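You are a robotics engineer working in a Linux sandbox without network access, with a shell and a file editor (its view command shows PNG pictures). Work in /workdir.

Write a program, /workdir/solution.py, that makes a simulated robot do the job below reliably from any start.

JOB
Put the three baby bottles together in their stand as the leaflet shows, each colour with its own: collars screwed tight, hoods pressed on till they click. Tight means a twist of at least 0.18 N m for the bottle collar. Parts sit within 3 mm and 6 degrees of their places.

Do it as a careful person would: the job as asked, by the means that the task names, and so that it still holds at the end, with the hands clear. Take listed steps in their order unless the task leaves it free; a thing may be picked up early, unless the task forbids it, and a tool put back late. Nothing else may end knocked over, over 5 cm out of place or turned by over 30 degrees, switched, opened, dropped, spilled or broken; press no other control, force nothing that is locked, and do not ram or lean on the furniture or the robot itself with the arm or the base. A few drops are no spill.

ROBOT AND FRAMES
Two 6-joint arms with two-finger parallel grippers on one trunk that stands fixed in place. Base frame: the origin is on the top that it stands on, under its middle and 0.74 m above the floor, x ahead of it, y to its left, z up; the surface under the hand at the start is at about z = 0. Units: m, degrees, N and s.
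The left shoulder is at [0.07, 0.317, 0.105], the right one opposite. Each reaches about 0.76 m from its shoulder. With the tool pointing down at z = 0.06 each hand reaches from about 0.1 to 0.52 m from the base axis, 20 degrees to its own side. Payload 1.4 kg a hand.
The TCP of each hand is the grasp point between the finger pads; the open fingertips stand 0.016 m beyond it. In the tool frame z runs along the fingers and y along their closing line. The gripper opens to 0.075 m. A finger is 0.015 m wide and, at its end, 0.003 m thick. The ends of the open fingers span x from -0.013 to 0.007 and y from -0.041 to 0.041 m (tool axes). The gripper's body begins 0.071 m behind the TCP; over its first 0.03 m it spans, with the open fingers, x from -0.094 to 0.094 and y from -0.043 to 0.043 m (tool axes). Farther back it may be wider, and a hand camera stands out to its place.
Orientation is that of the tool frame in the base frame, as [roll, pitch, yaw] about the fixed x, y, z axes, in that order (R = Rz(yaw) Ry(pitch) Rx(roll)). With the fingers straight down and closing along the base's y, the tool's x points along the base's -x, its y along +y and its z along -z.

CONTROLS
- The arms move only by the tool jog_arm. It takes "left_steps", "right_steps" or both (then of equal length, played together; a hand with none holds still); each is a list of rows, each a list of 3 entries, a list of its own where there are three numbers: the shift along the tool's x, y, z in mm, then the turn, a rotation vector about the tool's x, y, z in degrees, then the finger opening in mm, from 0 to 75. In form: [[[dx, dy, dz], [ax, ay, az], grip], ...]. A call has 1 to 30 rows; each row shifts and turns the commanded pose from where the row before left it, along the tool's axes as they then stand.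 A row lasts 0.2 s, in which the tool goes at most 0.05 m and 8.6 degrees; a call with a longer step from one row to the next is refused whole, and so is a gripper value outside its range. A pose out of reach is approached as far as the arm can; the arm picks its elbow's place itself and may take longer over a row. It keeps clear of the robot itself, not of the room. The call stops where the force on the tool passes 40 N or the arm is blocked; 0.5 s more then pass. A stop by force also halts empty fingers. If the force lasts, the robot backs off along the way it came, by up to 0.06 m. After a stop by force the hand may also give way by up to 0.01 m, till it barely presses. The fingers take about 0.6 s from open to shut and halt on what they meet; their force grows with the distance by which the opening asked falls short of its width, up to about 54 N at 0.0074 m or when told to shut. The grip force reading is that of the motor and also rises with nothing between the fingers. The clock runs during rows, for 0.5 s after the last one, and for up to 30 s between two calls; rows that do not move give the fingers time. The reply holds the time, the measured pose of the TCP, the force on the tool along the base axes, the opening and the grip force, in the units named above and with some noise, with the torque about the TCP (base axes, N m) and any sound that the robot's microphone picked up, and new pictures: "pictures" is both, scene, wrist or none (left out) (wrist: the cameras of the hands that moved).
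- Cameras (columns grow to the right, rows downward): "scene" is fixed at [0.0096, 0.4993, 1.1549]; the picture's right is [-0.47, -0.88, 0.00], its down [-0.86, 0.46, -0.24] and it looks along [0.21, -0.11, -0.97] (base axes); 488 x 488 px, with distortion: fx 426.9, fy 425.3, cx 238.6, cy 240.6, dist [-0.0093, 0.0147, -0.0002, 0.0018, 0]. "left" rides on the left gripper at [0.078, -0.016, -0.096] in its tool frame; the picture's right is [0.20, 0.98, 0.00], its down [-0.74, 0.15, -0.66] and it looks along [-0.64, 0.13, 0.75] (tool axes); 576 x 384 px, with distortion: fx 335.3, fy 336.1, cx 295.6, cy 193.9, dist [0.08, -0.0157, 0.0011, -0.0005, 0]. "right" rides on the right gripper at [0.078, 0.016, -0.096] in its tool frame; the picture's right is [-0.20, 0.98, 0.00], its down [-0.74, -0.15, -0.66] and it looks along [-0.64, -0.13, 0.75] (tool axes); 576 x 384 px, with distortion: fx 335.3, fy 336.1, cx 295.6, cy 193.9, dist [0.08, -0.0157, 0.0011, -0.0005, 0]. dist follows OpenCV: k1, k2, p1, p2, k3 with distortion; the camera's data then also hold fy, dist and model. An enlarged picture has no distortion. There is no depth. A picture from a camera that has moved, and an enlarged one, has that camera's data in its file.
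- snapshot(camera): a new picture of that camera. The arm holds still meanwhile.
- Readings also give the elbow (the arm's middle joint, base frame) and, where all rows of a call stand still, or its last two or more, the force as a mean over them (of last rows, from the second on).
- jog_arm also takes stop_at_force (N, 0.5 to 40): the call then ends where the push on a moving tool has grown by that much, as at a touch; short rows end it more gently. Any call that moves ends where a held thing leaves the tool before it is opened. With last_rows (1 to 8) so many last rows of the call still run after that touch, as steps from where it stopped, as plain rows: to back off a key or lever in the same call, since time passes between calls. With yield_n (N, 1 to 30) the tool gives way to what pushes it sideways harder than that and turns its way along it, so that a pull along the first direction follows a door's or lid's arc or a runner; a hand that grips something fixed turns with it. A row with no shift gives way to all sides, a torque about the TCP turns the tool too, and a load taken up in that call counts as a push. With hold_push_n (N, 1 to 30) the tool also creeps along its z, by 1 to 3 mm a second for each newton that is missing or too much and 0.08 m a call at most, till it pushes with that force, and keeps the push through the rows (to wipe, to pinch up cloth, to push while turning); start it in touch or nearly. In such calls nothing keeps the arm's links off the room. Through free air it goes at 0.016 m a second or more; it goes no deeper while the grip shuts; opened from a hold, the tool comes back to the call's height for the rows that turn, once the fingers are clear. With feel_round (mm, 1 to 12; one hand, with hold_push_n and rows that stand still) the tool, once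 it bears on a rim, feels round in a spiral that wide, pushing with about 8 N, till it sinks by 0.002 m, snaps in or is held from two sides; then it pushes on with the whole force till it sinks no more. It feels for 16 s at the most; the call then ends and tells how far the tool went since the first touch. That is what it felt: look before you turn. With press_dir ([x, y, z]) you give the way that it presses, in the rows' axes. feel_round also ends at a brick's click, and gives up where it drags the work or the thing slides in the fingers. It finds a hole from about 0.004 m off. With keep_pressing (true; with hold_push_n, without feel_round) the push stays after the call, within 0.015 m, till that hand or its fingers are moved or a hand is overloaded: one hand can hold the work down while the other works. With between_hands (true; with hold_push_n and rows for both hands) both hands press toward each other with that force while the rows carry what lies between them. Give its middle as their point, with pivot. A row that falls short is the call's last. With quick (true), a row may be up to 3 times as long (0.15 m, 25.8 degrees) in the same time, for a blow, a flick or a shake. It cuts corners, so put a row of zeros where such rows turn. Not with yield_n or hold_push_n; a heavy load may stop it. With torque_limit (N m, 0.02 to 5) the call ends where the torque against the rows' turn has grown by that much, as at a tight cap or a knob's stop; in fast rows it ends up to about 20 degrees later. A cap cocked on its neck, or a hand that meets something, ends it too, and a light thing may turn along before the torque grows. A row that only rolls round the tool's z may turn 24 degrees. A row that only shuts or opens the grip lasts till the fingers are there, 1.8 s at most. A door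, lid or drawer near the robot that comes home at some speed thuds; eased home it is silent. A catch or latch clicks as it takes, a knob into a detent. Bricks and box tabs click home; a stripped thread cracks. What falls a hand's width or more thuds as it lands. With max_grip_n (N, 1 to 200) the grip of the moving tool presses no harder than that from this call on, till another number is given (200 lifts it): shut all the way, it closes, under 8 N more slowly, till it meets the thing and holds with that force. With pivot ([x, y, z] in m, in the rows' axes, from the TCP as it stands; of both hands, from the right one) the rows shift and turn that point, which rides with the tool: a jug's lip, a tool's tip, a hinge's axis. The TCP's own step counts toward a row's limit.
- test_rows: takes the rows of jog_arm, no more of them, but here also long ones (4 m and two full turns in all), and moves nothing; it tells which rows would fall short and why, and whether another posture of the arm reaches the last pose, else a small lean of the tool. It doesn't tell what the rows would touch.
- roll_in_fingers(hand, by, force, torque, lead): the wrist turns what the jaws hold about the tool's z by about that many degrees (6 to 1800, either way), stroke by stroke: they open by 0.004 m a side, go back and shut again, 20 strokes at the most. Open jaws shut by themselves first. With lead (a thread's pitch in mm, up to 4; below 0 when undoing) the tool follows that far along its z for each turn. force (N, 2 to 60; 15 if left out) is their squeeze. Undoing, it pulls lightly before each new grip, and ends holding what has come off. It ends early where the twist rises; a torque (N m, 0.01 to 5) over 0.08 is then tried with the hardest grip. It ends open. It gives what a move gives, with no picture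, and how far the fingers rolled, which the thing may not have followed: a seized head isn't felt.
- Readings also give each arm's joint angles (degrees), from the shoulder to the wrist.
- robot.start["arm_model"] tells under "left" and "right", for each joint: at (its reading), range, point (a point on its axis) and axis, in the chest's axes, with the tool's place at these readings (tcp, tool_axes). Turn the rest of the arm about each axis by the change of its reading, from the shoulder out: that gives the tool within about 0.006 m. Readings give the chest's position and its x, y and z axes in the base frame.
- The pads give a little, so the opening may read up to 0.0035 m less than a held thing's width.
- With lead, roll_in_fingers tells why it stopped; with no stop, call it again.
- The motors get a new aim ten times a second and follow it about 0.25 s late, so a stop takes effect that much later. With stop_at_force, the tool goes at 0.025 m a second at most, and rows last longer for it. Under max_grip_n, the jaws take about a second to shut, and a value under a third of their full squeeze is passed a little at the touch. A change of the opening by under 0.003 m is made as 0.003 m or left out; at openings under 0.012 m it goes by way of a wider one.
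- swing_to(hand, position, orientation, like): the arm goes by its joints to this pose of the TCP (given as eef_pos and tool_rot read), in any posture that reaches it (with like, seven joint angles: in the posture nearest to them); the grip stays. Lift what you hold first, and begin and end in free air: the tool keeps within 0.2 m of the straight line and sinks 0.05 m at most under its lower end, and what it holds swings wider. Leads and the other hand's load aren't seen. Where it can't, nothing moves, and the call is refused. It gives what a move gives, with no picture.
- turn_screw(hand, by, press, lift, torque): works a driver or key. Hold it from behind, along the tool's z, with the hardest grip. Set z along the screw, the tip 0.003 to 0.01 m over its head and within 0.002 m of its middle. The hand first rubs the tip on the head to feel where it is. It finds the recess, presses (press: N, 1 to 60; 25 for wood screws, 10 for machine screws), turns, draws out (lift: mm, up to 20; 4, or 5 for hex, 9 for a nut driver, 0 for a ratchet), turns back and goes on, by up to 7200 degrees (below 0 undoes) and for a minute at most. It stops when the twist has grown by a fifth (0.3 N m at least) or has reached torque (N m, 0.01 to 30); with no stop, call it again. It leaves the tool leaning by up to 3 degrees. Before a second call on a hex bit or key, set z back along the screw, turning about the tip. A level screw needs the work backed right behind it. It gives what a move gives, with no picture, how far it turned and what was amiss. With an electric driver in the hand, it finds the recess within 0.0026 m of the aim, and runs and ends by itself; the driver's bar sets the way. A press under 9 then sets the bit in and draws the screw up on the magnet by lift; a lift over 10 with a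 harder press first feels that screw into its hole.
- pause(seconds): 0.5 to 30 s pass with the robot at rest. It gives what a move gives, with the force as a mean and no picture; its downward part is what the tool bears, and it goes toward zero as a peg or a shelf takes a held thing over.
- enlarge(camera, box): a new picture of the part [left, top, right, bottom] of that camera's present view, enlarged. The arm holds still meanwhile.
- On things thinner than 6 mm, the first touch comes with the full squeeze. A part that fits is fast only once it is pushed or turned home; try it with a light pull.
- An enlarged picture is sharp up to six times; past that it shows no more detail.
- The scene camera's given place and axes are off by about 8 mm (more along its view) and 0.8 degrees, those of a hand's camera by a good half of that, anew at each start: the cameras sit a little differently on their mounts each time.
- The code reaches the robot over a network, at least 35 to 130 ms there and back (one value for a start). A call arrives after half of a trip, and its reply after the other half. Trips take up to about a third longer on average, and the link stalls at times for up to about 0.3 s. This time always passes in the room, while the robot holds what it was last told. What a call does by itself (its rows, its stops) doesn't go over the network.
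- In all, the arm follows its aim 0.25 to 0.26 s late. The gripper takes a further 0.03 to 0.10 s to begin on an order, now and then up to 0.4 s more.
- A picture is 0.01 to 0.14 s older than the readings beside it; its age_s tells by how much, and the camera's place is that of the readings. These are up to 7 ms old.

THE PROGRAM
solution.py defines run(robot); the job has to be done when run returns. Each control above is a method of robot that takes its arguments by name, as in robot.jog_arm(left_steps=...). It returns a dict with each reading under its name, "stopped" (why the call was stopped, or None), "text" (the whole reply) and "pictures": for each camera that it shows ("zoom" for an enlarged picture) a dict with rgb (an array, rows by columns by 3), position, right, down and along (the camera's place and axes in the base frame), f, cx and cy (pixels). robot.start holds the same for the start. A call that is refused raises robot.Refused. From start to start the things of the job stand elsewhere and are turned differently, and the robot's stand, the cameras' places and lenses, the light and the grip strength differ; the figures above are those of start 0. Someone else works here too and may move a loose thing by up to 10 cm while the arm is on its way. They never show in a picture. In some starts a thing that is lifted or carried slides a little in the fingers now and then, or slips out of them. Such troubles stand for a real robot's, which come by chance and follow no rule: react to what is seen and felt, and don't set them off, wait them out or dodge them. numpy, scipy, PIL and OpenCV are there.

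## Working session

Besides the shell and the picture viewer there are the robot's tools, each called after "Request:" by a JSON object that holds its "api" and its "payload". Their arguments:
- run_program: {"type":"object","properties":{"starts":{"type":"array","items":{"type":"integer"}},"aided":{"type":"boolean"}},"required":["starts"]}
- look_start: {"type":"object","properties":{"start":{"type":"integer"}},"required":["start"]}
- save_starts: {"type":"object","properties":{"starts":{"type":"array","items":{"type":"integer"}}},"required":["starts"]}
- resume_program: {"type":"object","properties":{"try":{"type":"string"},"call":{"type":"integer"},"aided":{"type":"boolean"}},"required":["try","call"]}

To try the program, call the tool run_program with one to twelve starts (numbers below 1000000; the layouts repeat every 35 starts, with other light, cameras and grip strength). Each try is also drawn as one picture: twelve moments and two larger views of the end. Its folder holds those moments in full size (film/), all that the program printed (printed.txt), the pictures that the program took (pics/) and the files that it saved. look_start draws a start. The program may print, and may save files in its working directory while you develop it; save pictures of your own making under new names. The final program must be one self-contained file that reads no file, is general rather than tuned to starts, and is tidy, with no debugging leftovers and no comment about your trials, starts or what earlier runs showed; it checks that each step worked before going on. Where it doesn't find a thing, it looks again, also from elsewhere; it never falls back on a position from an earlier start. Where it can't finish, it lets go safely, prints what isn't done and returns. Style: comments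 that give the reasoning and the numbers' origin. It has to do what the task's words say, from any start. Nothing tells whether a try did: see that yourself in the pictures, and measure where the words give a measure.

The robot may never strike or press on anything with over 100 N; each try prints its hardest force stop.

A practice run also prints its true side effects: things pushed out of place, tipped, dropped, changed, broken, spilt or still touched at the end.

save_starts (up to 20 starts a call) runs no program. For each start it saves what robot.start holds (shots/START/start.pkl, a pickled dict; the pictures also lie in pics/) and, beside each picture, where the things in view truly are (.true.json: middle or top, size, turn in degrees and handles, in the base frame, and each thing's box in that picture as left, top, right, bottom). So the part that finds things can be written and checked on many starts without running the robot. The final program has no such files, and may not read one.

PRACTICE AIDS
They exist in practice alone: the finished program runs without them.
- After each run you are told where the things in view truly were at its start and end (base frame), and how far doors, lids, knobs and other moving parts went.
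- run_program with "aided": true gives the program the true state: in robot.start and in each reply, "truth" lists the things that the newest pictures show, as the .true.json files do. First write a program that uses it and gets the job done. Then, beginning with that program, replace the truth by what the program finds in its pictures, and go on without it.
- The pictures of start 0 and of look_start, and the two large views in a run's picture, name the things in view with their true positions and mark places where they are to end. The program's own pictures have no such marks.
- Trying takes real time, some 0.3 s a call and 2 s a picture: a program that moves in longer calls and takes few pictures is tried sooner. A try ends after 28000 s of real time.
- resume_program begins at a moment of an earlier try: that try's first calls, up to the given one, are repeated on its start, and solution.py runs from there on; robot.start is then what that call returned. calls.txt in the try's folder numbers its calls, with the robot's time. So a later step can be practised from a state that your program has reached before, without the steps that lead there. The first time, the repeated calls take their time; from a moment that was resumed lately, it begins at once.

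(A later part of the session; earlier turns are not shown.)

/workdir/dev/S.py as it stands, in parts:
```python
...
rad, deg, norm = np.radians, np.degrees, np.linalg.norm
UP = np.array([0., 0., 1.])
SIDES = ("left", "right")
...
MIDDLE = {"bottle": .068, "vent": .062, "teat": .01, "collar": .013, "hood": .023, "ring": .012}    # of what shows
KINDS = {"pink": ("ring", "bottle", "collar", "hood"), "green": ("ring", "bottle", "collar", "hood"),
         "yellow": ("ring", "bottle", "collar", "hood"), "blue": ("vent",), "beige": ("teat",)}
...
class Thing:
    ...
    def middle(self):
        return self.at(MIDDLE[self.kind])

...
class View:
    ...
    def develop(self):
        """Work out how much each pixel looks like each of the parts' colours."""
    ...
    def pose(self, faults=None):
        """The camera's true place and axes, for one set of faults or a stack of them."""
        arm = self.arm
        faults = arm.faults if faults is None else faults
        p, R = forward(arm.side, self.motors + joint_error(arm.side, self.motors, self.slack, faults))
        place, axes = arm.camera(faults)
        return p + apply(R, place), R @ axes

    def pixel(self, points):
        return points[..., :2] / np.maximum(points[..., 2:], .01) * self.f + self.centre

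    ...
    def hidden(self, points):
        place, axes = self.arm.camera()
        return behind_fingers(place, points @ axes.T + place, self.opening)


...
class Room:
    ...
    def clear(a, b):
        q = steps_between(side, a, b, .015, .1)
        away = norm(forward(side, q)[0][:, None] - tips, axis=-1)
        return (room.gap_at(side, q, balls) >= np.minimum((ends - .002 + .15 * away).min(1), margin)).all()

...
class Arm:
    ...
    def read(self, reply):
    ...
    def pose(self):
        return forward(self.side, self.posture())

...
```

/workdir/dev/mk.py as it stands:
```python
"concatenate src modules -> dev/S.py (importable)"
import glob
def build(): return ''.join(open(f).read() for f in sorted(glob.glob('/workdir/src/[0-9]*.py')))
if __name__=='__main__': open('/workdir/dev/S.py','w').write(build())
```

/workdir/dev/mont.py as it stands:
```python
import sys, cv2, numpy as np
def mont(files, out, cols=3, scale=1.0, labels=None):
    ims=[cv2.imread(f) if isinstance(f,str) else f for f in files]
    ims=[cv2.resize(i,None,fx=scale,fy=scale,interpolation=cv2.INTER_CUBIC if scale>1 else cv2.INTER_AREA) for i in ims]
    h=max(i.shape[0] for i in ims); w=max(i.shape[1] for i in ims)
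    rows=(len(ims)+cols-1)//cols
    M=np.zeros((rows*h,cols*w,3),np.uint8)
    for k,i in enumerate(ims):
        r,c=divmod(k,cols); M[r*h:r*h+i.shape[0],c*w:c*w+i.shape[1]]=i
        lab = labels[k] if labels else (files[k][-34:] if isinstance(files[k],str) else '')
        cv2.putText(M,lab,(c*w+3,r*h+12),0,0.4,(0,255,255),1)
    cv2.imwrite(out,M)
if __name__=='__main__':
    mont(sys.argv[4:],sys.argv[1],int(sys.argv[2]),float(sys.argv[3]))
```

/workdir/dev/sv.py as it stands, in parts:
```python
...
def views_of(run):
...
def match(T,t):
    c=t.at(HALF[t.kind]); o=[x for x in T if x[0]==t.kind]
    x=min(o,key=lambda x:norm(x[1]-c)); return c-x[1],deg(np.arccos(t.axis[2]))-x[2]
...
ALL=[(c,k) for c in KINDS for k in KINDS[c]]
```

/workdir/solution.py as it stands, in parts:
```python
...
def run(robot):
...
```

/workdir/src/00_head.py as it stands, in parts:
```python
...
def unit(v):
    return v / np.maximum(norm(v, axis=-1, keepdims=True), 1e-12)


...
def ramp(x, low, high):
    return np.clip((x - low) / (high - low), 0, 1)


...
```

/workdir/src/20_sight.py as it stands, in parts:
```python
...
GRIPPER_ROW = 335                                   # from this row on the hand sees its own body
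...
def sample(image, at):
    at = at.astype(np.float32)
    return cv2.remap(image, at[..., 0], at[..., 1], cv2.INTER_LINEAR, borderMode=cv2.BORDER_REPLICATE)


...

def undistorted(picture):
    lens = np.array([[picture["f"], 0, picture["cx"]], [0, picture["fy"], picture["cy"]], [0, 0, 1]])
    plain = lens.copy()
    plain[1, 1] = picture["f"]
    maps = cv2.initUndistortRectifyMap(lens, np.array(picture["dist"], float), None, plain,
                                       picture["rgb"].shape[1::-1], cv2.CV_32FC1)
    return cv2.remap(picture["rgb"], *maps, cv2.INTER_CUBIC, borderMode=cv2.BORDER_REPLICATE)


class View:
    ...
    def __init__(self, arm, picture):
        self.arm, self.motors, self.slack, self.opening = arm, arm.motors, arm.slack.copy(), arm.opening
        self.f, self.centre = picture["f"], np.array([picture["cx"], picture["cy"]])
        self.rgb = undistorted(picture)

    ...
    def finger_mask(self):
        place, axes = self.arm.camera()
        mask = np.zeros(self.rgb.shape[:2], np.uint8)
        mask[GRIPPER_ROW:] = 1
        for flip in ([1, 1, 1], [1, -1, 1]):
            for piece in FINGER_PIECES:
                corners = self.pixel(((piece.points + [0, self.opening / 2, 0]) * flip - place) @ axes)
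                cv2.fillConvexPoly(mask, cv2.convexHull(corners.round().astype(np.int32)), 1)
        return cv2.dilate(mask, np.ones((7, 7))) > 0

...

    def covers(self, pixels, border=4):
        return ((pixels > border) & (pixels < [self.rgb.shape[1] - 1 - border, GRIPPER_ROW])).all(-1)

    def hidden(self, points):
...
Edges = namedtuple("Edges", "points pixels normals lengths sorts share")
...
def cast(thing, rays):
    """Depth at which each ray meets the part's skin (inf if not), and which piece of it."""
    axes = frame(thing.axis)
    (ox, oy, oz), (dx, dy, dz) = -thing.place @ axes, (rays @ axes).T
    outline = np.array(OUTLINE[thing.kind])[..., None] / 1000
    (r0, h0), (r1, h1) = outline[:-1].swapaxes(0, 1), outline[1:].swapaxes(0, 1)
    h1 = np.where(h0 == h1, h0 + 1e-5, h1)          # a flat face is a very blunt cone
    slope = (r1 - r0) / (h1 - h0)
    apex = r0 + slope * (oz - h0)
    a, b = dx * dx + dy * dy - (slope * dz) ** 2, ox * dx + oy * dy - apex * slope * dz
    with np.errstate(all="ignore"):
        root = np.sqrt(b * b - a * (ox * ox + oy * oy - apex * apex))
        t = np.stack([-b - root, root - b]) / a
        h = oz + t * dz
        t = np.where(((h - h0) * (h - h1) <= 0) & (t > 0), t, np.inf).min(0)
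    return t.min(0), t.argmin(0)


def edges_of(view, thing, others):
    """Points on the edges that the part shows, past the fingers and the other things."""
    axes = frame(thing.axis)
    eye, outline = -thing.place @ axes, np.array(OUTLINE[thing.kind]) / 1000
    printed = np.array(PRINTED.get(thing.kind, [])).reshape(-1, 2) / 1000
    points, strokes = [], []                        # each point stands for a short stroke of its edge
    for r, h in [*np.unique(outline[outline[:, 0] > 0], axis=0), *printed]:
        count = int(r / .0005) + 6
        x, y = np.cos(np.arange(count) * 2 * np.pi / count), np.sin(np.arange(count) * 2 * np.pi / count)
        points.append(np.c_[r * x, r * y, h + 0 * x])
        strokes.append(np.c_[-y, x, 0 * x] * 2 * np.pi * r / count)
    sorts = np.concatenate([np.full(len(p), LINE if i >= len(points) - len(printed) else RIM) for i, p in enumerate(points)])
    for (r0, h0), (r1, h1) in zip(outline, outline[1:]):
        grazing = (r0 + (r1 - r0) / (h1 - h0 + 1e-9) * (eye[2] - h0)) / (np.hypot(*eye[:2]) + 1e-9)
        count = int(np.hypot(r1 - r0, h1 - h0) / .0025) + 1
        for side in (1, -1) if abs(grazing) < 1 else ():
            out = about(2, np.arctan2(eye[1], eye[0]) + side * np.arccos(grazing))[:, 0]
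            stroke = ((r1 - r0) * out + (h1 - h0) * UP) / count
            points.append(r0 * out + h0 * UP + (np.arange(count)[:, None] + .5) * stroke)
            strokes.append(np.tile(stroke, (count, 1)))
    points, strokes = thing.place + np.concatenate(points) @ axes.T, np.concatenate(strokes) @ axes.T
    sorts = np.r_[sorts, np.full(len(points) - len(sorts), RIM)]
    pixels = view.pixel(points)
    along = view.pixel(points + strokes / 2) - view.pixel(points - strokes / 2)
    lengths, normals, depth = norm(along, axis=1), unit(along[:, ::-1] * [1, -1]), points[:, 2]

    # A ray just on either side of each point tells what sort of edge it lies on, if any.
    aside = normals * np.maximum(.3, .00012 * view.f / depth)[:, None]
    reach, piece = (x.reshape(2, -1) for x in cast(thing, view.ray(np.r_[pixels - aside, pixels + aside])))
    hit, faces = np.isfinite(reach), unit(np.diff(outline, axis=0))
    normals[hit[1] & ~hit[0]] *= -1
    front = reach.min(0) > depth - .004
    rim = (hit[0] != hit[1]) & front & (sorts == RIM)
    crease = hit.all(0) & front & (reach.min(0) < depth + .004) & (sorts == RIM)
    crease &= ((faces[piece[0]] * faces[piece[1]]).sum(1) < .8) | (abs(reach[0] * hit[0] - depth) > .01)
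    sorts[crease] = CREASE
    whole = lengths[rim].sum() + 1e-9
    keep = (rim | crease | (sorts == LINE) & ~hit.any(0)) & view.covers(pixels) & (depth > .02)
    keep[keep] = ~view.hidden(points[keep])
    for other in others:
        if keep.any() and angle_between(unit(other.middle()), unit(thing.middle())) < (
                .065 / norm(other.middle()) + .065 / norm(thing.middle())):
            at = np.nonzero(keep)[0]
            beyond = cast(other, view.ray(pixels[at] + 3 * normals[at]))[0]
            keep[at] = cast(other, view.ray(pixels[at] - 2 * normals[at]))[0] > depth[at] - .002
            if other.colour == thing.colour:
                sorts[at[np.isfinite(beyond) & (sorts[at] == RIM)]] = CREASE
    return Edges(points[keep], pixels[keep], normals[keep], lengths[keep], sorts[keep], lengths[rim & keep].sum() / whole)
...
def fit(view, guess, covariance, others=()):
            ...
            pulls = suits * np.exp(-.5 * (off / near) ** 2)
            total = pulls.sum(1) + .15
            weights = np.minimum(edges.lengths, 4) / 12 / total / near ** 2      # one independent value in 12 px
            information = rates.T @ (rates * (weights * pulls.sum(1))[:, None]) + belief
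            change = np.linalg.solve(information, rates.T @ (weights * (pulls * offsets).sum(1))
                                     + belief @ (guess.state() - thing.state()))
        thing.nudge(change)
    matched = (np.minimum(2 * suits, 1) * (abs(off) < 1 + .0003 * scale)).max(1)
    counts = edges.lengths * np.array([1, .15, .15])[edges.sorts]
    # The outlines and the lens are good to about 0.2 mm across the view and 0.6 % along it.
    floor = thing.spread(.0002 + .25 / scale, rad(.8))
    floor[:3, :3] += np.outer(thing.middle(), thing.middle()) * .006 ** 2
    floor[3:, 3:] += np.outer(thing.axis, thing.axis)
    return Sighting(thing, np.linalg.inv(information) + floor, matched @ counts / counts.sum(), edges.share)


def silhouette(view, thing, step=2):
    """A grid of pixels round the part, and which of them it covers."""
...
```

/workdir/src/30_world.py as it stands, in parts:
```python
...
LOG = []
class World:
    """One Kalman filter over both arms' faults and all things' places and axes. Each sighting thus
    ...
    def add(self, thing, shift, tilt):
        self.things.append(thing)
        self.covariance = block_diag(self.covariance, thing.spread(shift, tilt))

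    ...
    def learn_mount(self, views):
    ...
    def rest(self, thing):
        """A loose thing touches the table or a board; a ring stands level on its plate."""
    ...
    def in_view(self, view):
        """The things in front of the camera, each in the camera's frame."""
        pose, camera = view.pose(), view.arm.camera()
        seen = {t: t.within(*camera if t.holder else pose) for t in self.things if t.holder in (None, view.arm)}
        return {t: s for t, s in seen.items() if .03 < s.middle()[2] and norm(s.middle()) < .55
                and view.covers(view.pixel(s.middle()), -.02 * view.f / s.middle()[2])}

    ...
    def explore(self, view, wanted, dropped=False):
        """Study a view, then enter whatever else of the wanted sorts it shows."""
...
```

View /workdir/v/a.png

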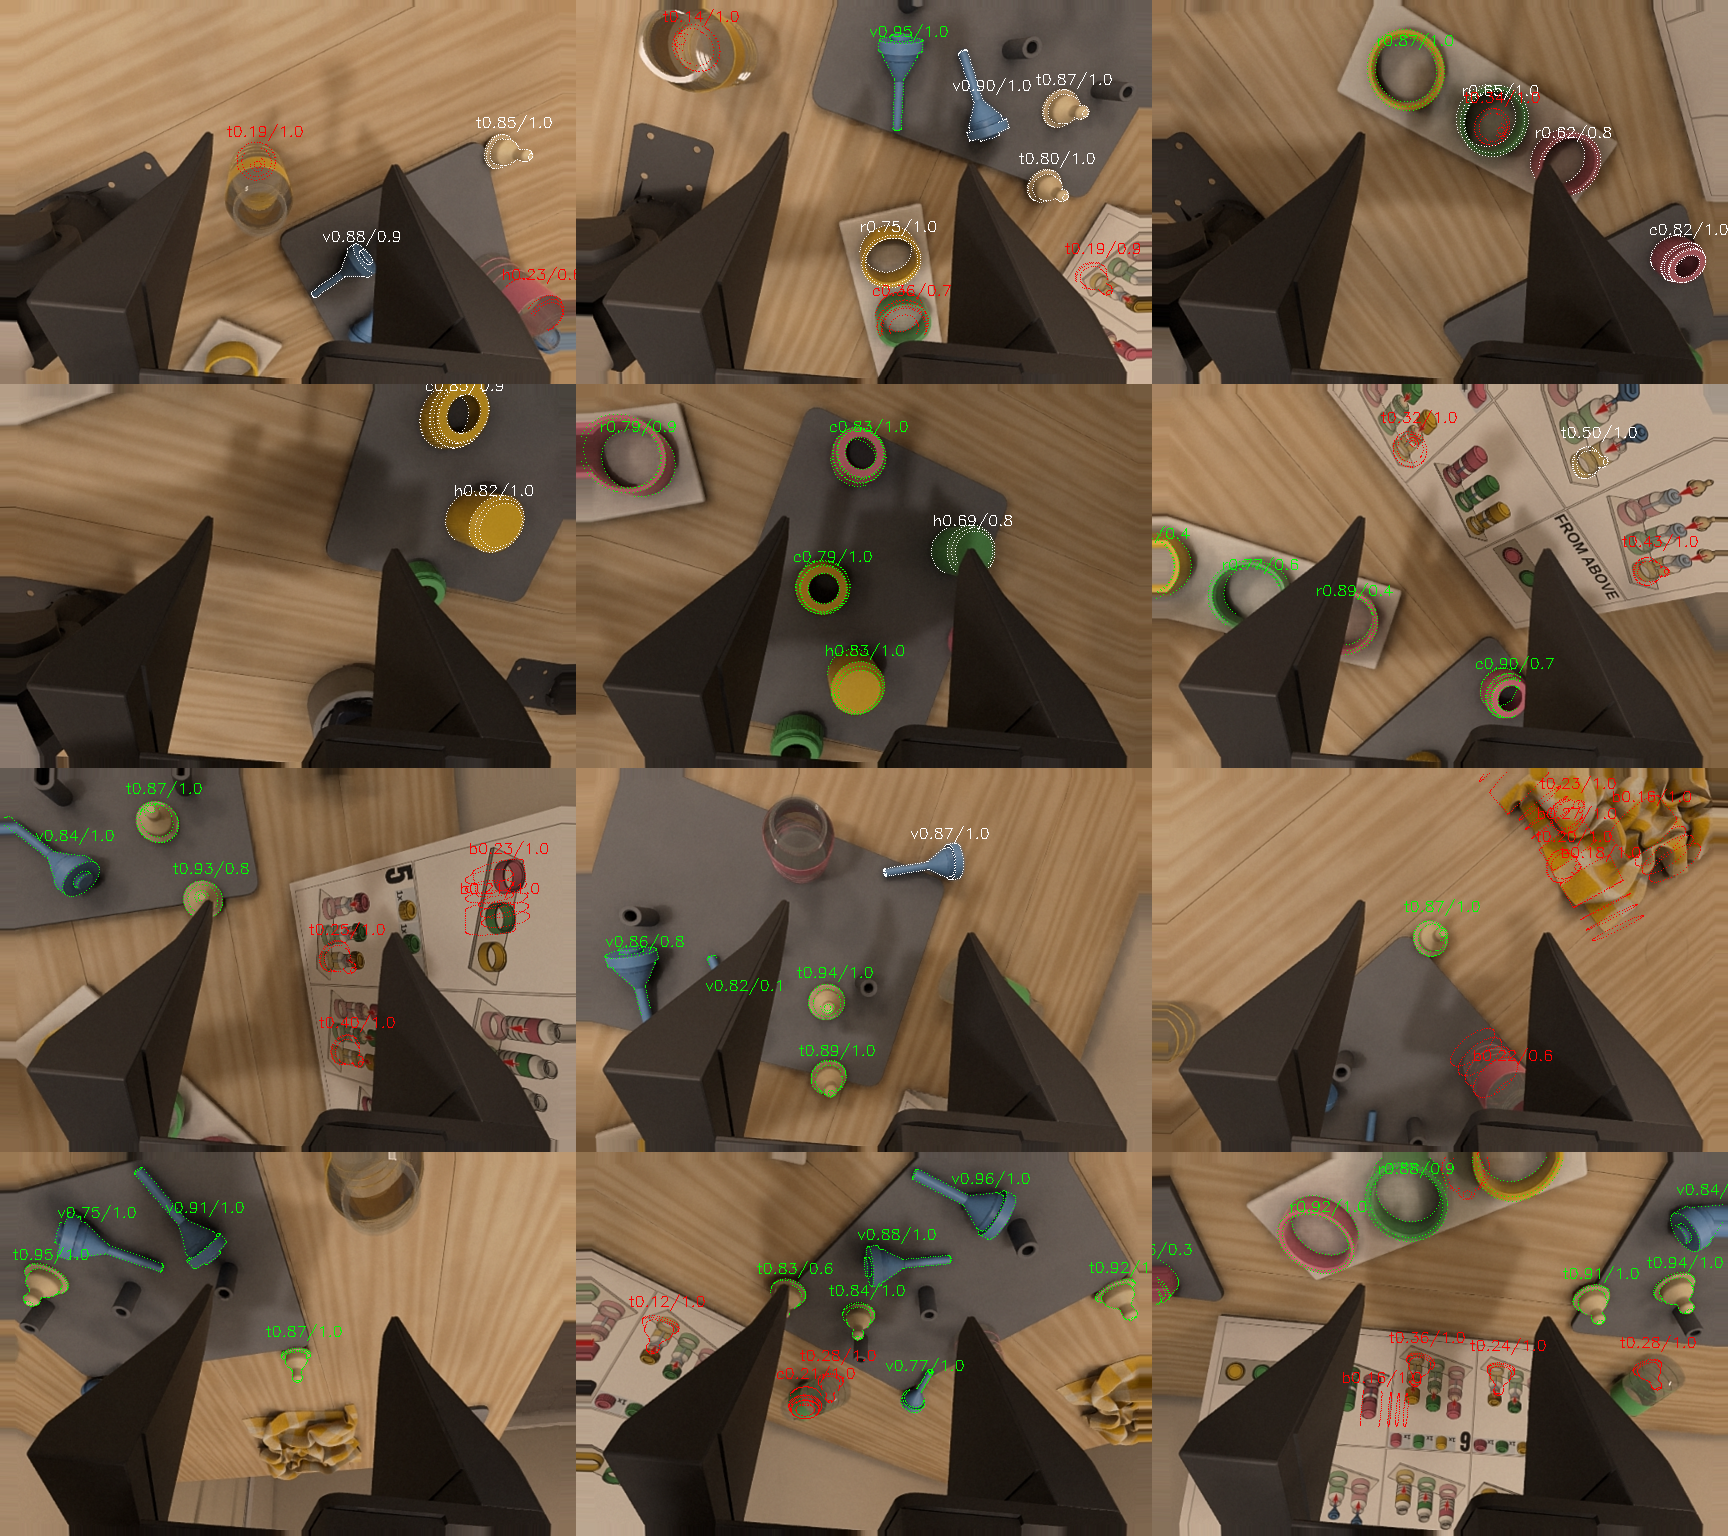

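```bash
cd /workdir; rm -f v/*.png; cat > dev/t.py <<'E'
from sv import *
ims=[]
for st in (1015,1016,1018,1020,1021,1025):
    arms,V,T=views_of(glob.glob(f'/workdir/runs/*_start{st}')[0]); c=0
    for v in (V['left']+V['right'])[::-1]:
        for k,C,tilt in T:
            if k!='bottle': continue
            p,R=v.pose(); X=R.T@(C-p); u=v.pixel(X)
            if X[2]>0 and 80<u[0]<500 and 65<u[1]<200 and c<3 and not v.hidden(X[None])[0]:
                v.develop(); x,y=u.astype(int); sl=np.s_[y-65:y+65,x-65:x+65]; c+=1
                g=lambda a:np.repeat(np.clip(a[sl],0,255).astype(np.uint8)[...,None],3,2)
                ims.append(np.hstack([v.rgb[sl][...,::-1],g(128+v.cold*400),g(128+v.deep*200)]))
mont(ims,'/workdir/v/a.png',3,1.4)
E
cd dev; python3 t.py
```

```text
(no output)
```

View /workdir/v/a.png

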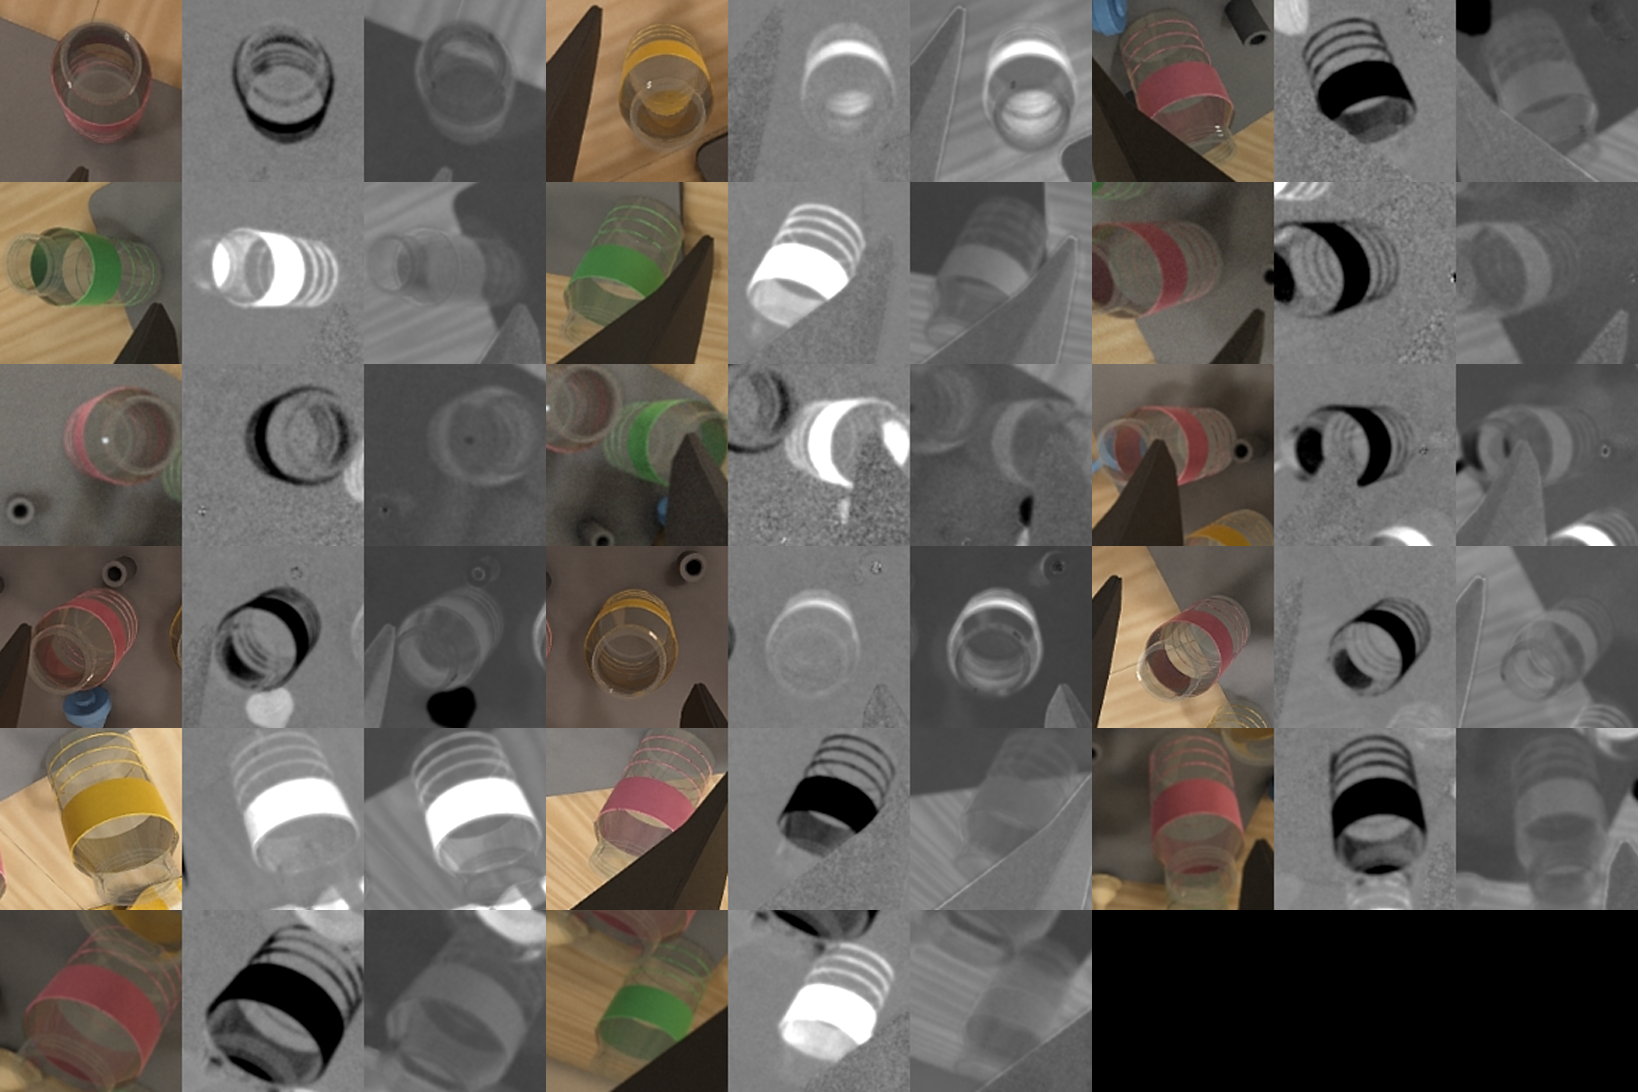

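```bash
cd /workdir; rm -f v/*.png; python3 - <<'E'
s=open('src/20_sight.py').read()
s=s.replace('''    """Depth at which each ray meets the part's skin (inf if not), and which piece of it."""''','''    """Depth at which each ray meets the part's skin from outside (inf if not), and which piece of it."""''')
s=s.replace('''        root = np.sqrt(b * b - a * (ox * ox + oy * oy - apex * apex))
        t = np.stack([-b - root, root - b]) / a
        h = oz + t * dz
        t = np.where(((h - h0) * (h - h1) <= 0) & (t > 0), t, np.inf).min(0)
''','''        t = (-b - np.sign(h1 - h0) * np.sqrt(b * b - a * (ox * ox + oy * oy - apex * apex))) / a
        h = oz + t * dz
        t = np.where(((h - h0) * (h - h1) <= 0) & (t > 0), t, np.inf)
''')
s=s.replace('''        points.append(np.c_[r * x, r * y, h + 0 * x])
        strokes.append(np.c_[-y, x, 0 * x] * 2 * np.pi * r / count)
''','''        if thing.kind == "bottle":                  # its far side is too pale through the plastic
            x, y = np.array([x, y])[:, x * eye[0] + y * eye[1] > r]
        points.append(np.c_[r * x, r * y, h + 0 * x])
        strokes.append(np.c_[-y, x, 0 * x] * 2 * np.pi * r / count)
''')
s=s.replace("(abs(reach[0] * hit[0] - depth) > .01)","(reach.max(0) > depth + .01)")
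s=s.replace('''    whole = lengths[rim].sum() + 1e-9
''','''    whole = lengths[rim].sum() + 1e-9
    if thing.kind == "bottle":                      # end on, hardly anything of it shows
        whole /= max(ramp(np.hypot(*unit(eye - MIDDLE["bottle"] * UP)[:2]), .2, .5), .01)
''')
s=s.replace("np.array([1, .15, .15])","np.array([1, .15, .3])")
s=s.replace('''def undistorted(picture):
''','''def undistorted(picture):
    """The picture as a plain pinhole camera would take it, and which of its pixels are real."""
''')
s=s.replace('''    return cv2.remap(picture["rgb"], *maps, cv2.INTER_CUBIC, borderMode=cv2.BORDER_REPLICATE)''','''    real = cv2.remap(np.ones(maps[0].shape, np.uint8), *maps, cv2.INTER_NEAREST)
    real[GRIPPER_ROW:] = 0
    return (cv2.remap(picture["rgb"], *maps, cv2.INTER_CUBIC, borderMode=cv2.BORDER_REPLICATE),
            cv2.erode(real, np.ones((7, 7)), borderValue=0))''')
s=s.replace("self.rgb = undistorted(picture)","self.rgb, self.real = undistorted(picture)")
s=s.replace('''        mask = np.zeros(self.rgb.shape[:2], np.uint8)
        mask[GRIPPER_ROW:] = 1
''','''        mask = np.zeros_like(self.real)
''').replace("return cv2.dilate(mask, np.ones((7, 7))) > 0","return cv2.dilate(mask, np.ones((7, 7))) >= self.real")
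s=s.replace('''    def covers(self, pixels, border=4):
        return ((pixels > border) & (pixels < [self.rgb.shape[1] - 1 - border, GRIPPER_ROW])).all(-1)
''','''    def covers(self, pixels):
        return sample(self.real, pixels[None])[0] > 0
''')
s=s.replace('''    pixels = view.pixel(points)
    along''','''    if not len(points):
        return Edges(*[np.zeros(0)] * 5, 0)
    pixels = view.pixel(points)
    along''')
open('src/20_sight.py','w').write(s)
s=open('src/30_world.py').read()
s=s.replace('''        return {t: s for t, s in seen.items() if .03 < s.middle()[2] and norm(s.middle()) < .55
                and view.covers(view.pixel(s.middle()), -.02 * view.f / s.middle()[2])}''','''        return {t: s for t, s in seen.items() if .03 < s.middle()[2] and norm(s.middle()) < .6
                and (abs(s.middle()[:2]) - .03 < s.middle()[2] * view.centre / view.f).all()}''')
open('src/30_world.py','w').write(s)
E
cat > dev/t.py <<'E'
from sv import *
from multiprocessing import Pool
def one(run):
    arms,V,T=views_of(run); W=World(list(arms.values())); t0=time.time(); out=[]; LOG.clear()
    for k in SIDES: W.learn_mount(V[k])
    for v in V['left']+V['right']: W.explore(v,ALL)
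    for t in list(W.things):
        if t.hits>1.5 and t.hits>t.misses: W.rest(t)
    txt=f'{run[-4:]} {time.time()-t0:.0f}s '; good=set(); E=[]
    for t in W.things:
        e,a=match(T,t)
        if norm(e)<.015 and abs(a)<10: good.add(t); E.append(e*1000); txt+=f'{t.kind[0]}{t.hits:.0f}'+(f'-{t.misses:.0f}' if t.misses else '')+' '
        else: txt+=f'[{t} {t.hits:.1f}/{t.misses:.1f} {norm(e)*1000:.0f} {a:.0f}] '
    for v,t,g,s in LOG:
        if t in good and s and s.share>.95 and s.score>.6:
            grid,cov=silhouette(v,s.thing); cov=cv2.erode(np.uint8(cov),np.ones((3,3)))>0
            if cov.sum()>10: out.append((t.colour,t.kind,np.percentile(sample(v.cold,grid)[cov],[15,85]),np.percentile(sample(v.deep,grid)[cov],[15,85])))
    return txt+f'n={len(good)} mean {np.mean(E,0)} sd {np.std(E,0)}',out
O=[]
for txt,out in Pool(2).imap(one,sorted(glob.glob('/workdir/runs/017_*'))): print(txt); O+=out
for c in KINDS:
    A=np.array([np.r_[o[2],o[3]] for o in O if o[0]==c]); print(c,len(A),'cold',np.percentile(A[:,0],[1,10,50]),np.percentile(A[:,1],[50,90,99]),'deep',np.percentile(A[:,2],[1,10,50]),np.percentile(A[:,3],[50,90,99]))
E
python3 dev/mk.py; cd dev; python3 t.py
```

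```text
1015 5s v5 t4 v5 r3 t6 t4 r4 r6 c8 c6 h7 h7 [beige teat 0.5/2.0 423 12] v2 b1 b1 [pink hood 2.6/1.0 9 -12] c2 h1 n=17 mean [-7.08  2.53 -0.77] sd [0.94 0.99 2.55]
1016 9s b2 b4 v8 t6 t5 v8 b4 v6 t4 r6 r3 h4 c4 h5 c3 h3 c2 n=17 mean [-1.43  0.64  0.36] sd [2.3  1.   1.86]
1017 5s v2 b2 t2 [pink bottle 2.0/0.0 16 -0] v5 v4 t3 r5 r5 r7 h5 c3 h6 c7 [green bottle 0.7/0.0 16 2] c3 [beige teat 0.6/0.0 216 20] [beige teat 0.7/0.9 20 3] h2 n=15 mean [-9.51  2.15  1.54] sd [3.49 1.69 2.08]
1018 6s [blue vent 4.3/0.0 28 -2] [beige teat 0.6/2.5 44 -1] [beige teat 2.0/0.0 48 0] [green ring 5.3/0.0 24 0] [beige teat 3.8/0.0 37 1] [pink ring 3.1/0.0 19 1] [yellow ring 5.8/0.0 29 0] c5 [yellow hood 2.4/1.0 229 -4] [pink collar 6.2/0.0 29 1] [green bottle 2.1/0.0 45 1] [beige teat 0.7/2.8 38 -14] [blue vent 0.5/0.0 48 -7] [beige teat 0.6/0.0 41 -1] [pink bottle 1.5/0.0 42 2] [pink hood 2.3/0.9 23 -10] [yellow hood 2.7/0.0 19 -0] [blue vent 0.5/0.0 48 2] [green hood 2.3/1.0 27 3] [yellow collar 0.7/0.0 22 0] [pink hood 1.3/0.0 22 1] [green hood 0.8/0.0 28 -7] n=1 mean [0.43 8.04 5.15] sd [0. 0. 0.]
1019 6s t2 [blue vent 3.9/0.0 16 -0] [blue vent 2.7/0.0 20 1] [beige teat 4.1/0.0 21 0] r4 r5 [pink collar 6.6/0.0 19 -2] r4 c4 [yellow hood 3.3/0.0 128 12] [pink hood 1.7/1.0 24 -9] [blue vent 3.7/0.0 18 1] [beige teat 3.3/0.0 23 2] [green bottle 1.4/0.0 25 -1] [green hood 5.6/0.0 20 1] [yellow hood 2.3/1.0 18 -4] [yellow hood 1.1/0.0 21 -10] [pink hood 3.2/0.0 24 -1] n=5 mean [-0.74  9.26  0.05] sd [6.67 3.02 2.08]
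1020 10s v4-2 v5 t6-1 r6 r5 t6 v4 b5 b4 r5 t2 h2 h4 h4 c2 c3 c2 b2 n=18 mean [-5.3   1.02  0.8 ] sd [0.94 0.74 1.26]
1021 6s t4 b4 v1 v4 t3 t3 c7 r6 c9 r4 h5 h6 c5 [beige teat 0.5/2.0 478 6] v4 b3 b2 r4 h4 n=18 mean [ 8.05 -4.75 -0.96] sd [3.42 1.57 2.02]
1022 6s v4 b2 t2 v6 r2 t4 t4 r3 c5 h6 c6 c3 r6 v2 b2 b2 h4 h1 n=18 mean [-2.16  6.76 -0.58] sd [4.78 2.61 1.81]
1023 6s v3 b2 t2 v5 [blue vent 4.3/0.0 16 1] r6 r5 c5 h6 c7 h4 c4 h7 t3 [beige teat 0.7/1.7 21 -12] [green bottle 2.2/0.0 18 2] [pink bottle 2.2/0.0 17 2] t2 r5 n=15 mean [-5.18  8.56  1.09] sd [5.67 2.49 1.91]
1024 9s [yellow bottle 2.5/0.0 20 -0] [beige teat 3.6/0.0 20 -1] t8 [pink bottle 5.7/0.0 17 2] v4 r6 v7 r6 c4 r5 [blue vent 3.1/0.0 17 2] [green bottle 4.1/0.0 19 1] t5 h4-1 h2 h4 c1 [beige teat 0.6/0.0 347 9] c4 [green hood 0.7/0.0 22 -10] n=13 mean [-4.69  7.29  1.24] sd [5.18 2.61 1.47]
1025 8s b2 v5 t6 [beige teat 2.1/0.8 3 -16] v1 r4 c5 r5 c5 t4 v3 b1 b2 r5 c3 h3 h4 h3 t0 n=18 mean [-3.77  0.13 -0.2 ] sd [3.31 1.44 2.24]
1026 8s t2-3 b3 v5 v5-1 v3 b4 t5 r7 r5 h4 r5 c3 c6 b3 c2 h2 h4 t1 n=18 mean [ 8.91  3.32 -0.96] sd [2.9  1.39 1.62]
pink 107 cold [-0.75 -0.66 -0.57] [-0.47 -0.39 -0.31] deep [-0.2  -0.19 -0.16] [-0.08 -0.02  0.  ]
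green 96 cold [0.34 0.45 0.62] [0.73 0.81 0.84] deep [-0.22 -0.16 -0.12] [-0.03  0.04  0.09]
yellow 92 cold [0.14 0.19 0.29] [0.43 0.51 0.52] deep [0.31 0.41 0.65] [0.9  1.14 1.22]
blue 71 cold [0.11 0.12 0.14] [0.18 0.19 0.21] deep [-0.79 -0.77 -0.72] [-0.65 -0.61 -0.55]
beige 76 cold [0.01 0.02 0.03] [0.04 0.05 0.05] deep [-0.12 -0.08 -0.06] [0.05 0.12 0.16]
```

```bash
cd /workdir; ls; wc -l src/*.py dev/*.py
```

```text
dev
pics
runs
shots
solution.py
src
start0
v
    76 src/00_head.py
    67 src/10_kin.py
    69 src/15_parts.py
    56 src/17_hand.py
    16 src/18_faults.py
   352 src/20_sight.py
   154 src/30_world.py
    93 src/40_plan.py
   156 src/45_arm.py
  1039 dev/S.py
    90 dev/base.py
    45 dev/err.py
    58 dev/fing.py
     1 dev/hello.py
    31 dev/kin0.py
     4 dev/mk.py
    14 dev/mont.py
    73 dev/prof.py
    14 dev/stiff.py
    42 dev/sv.py
    22 dev/t.py
     8 dev/t2.py
    13 dev/truths.py
   172 dev/vis0.py
    89 dev/xp.py
  2754 total
```

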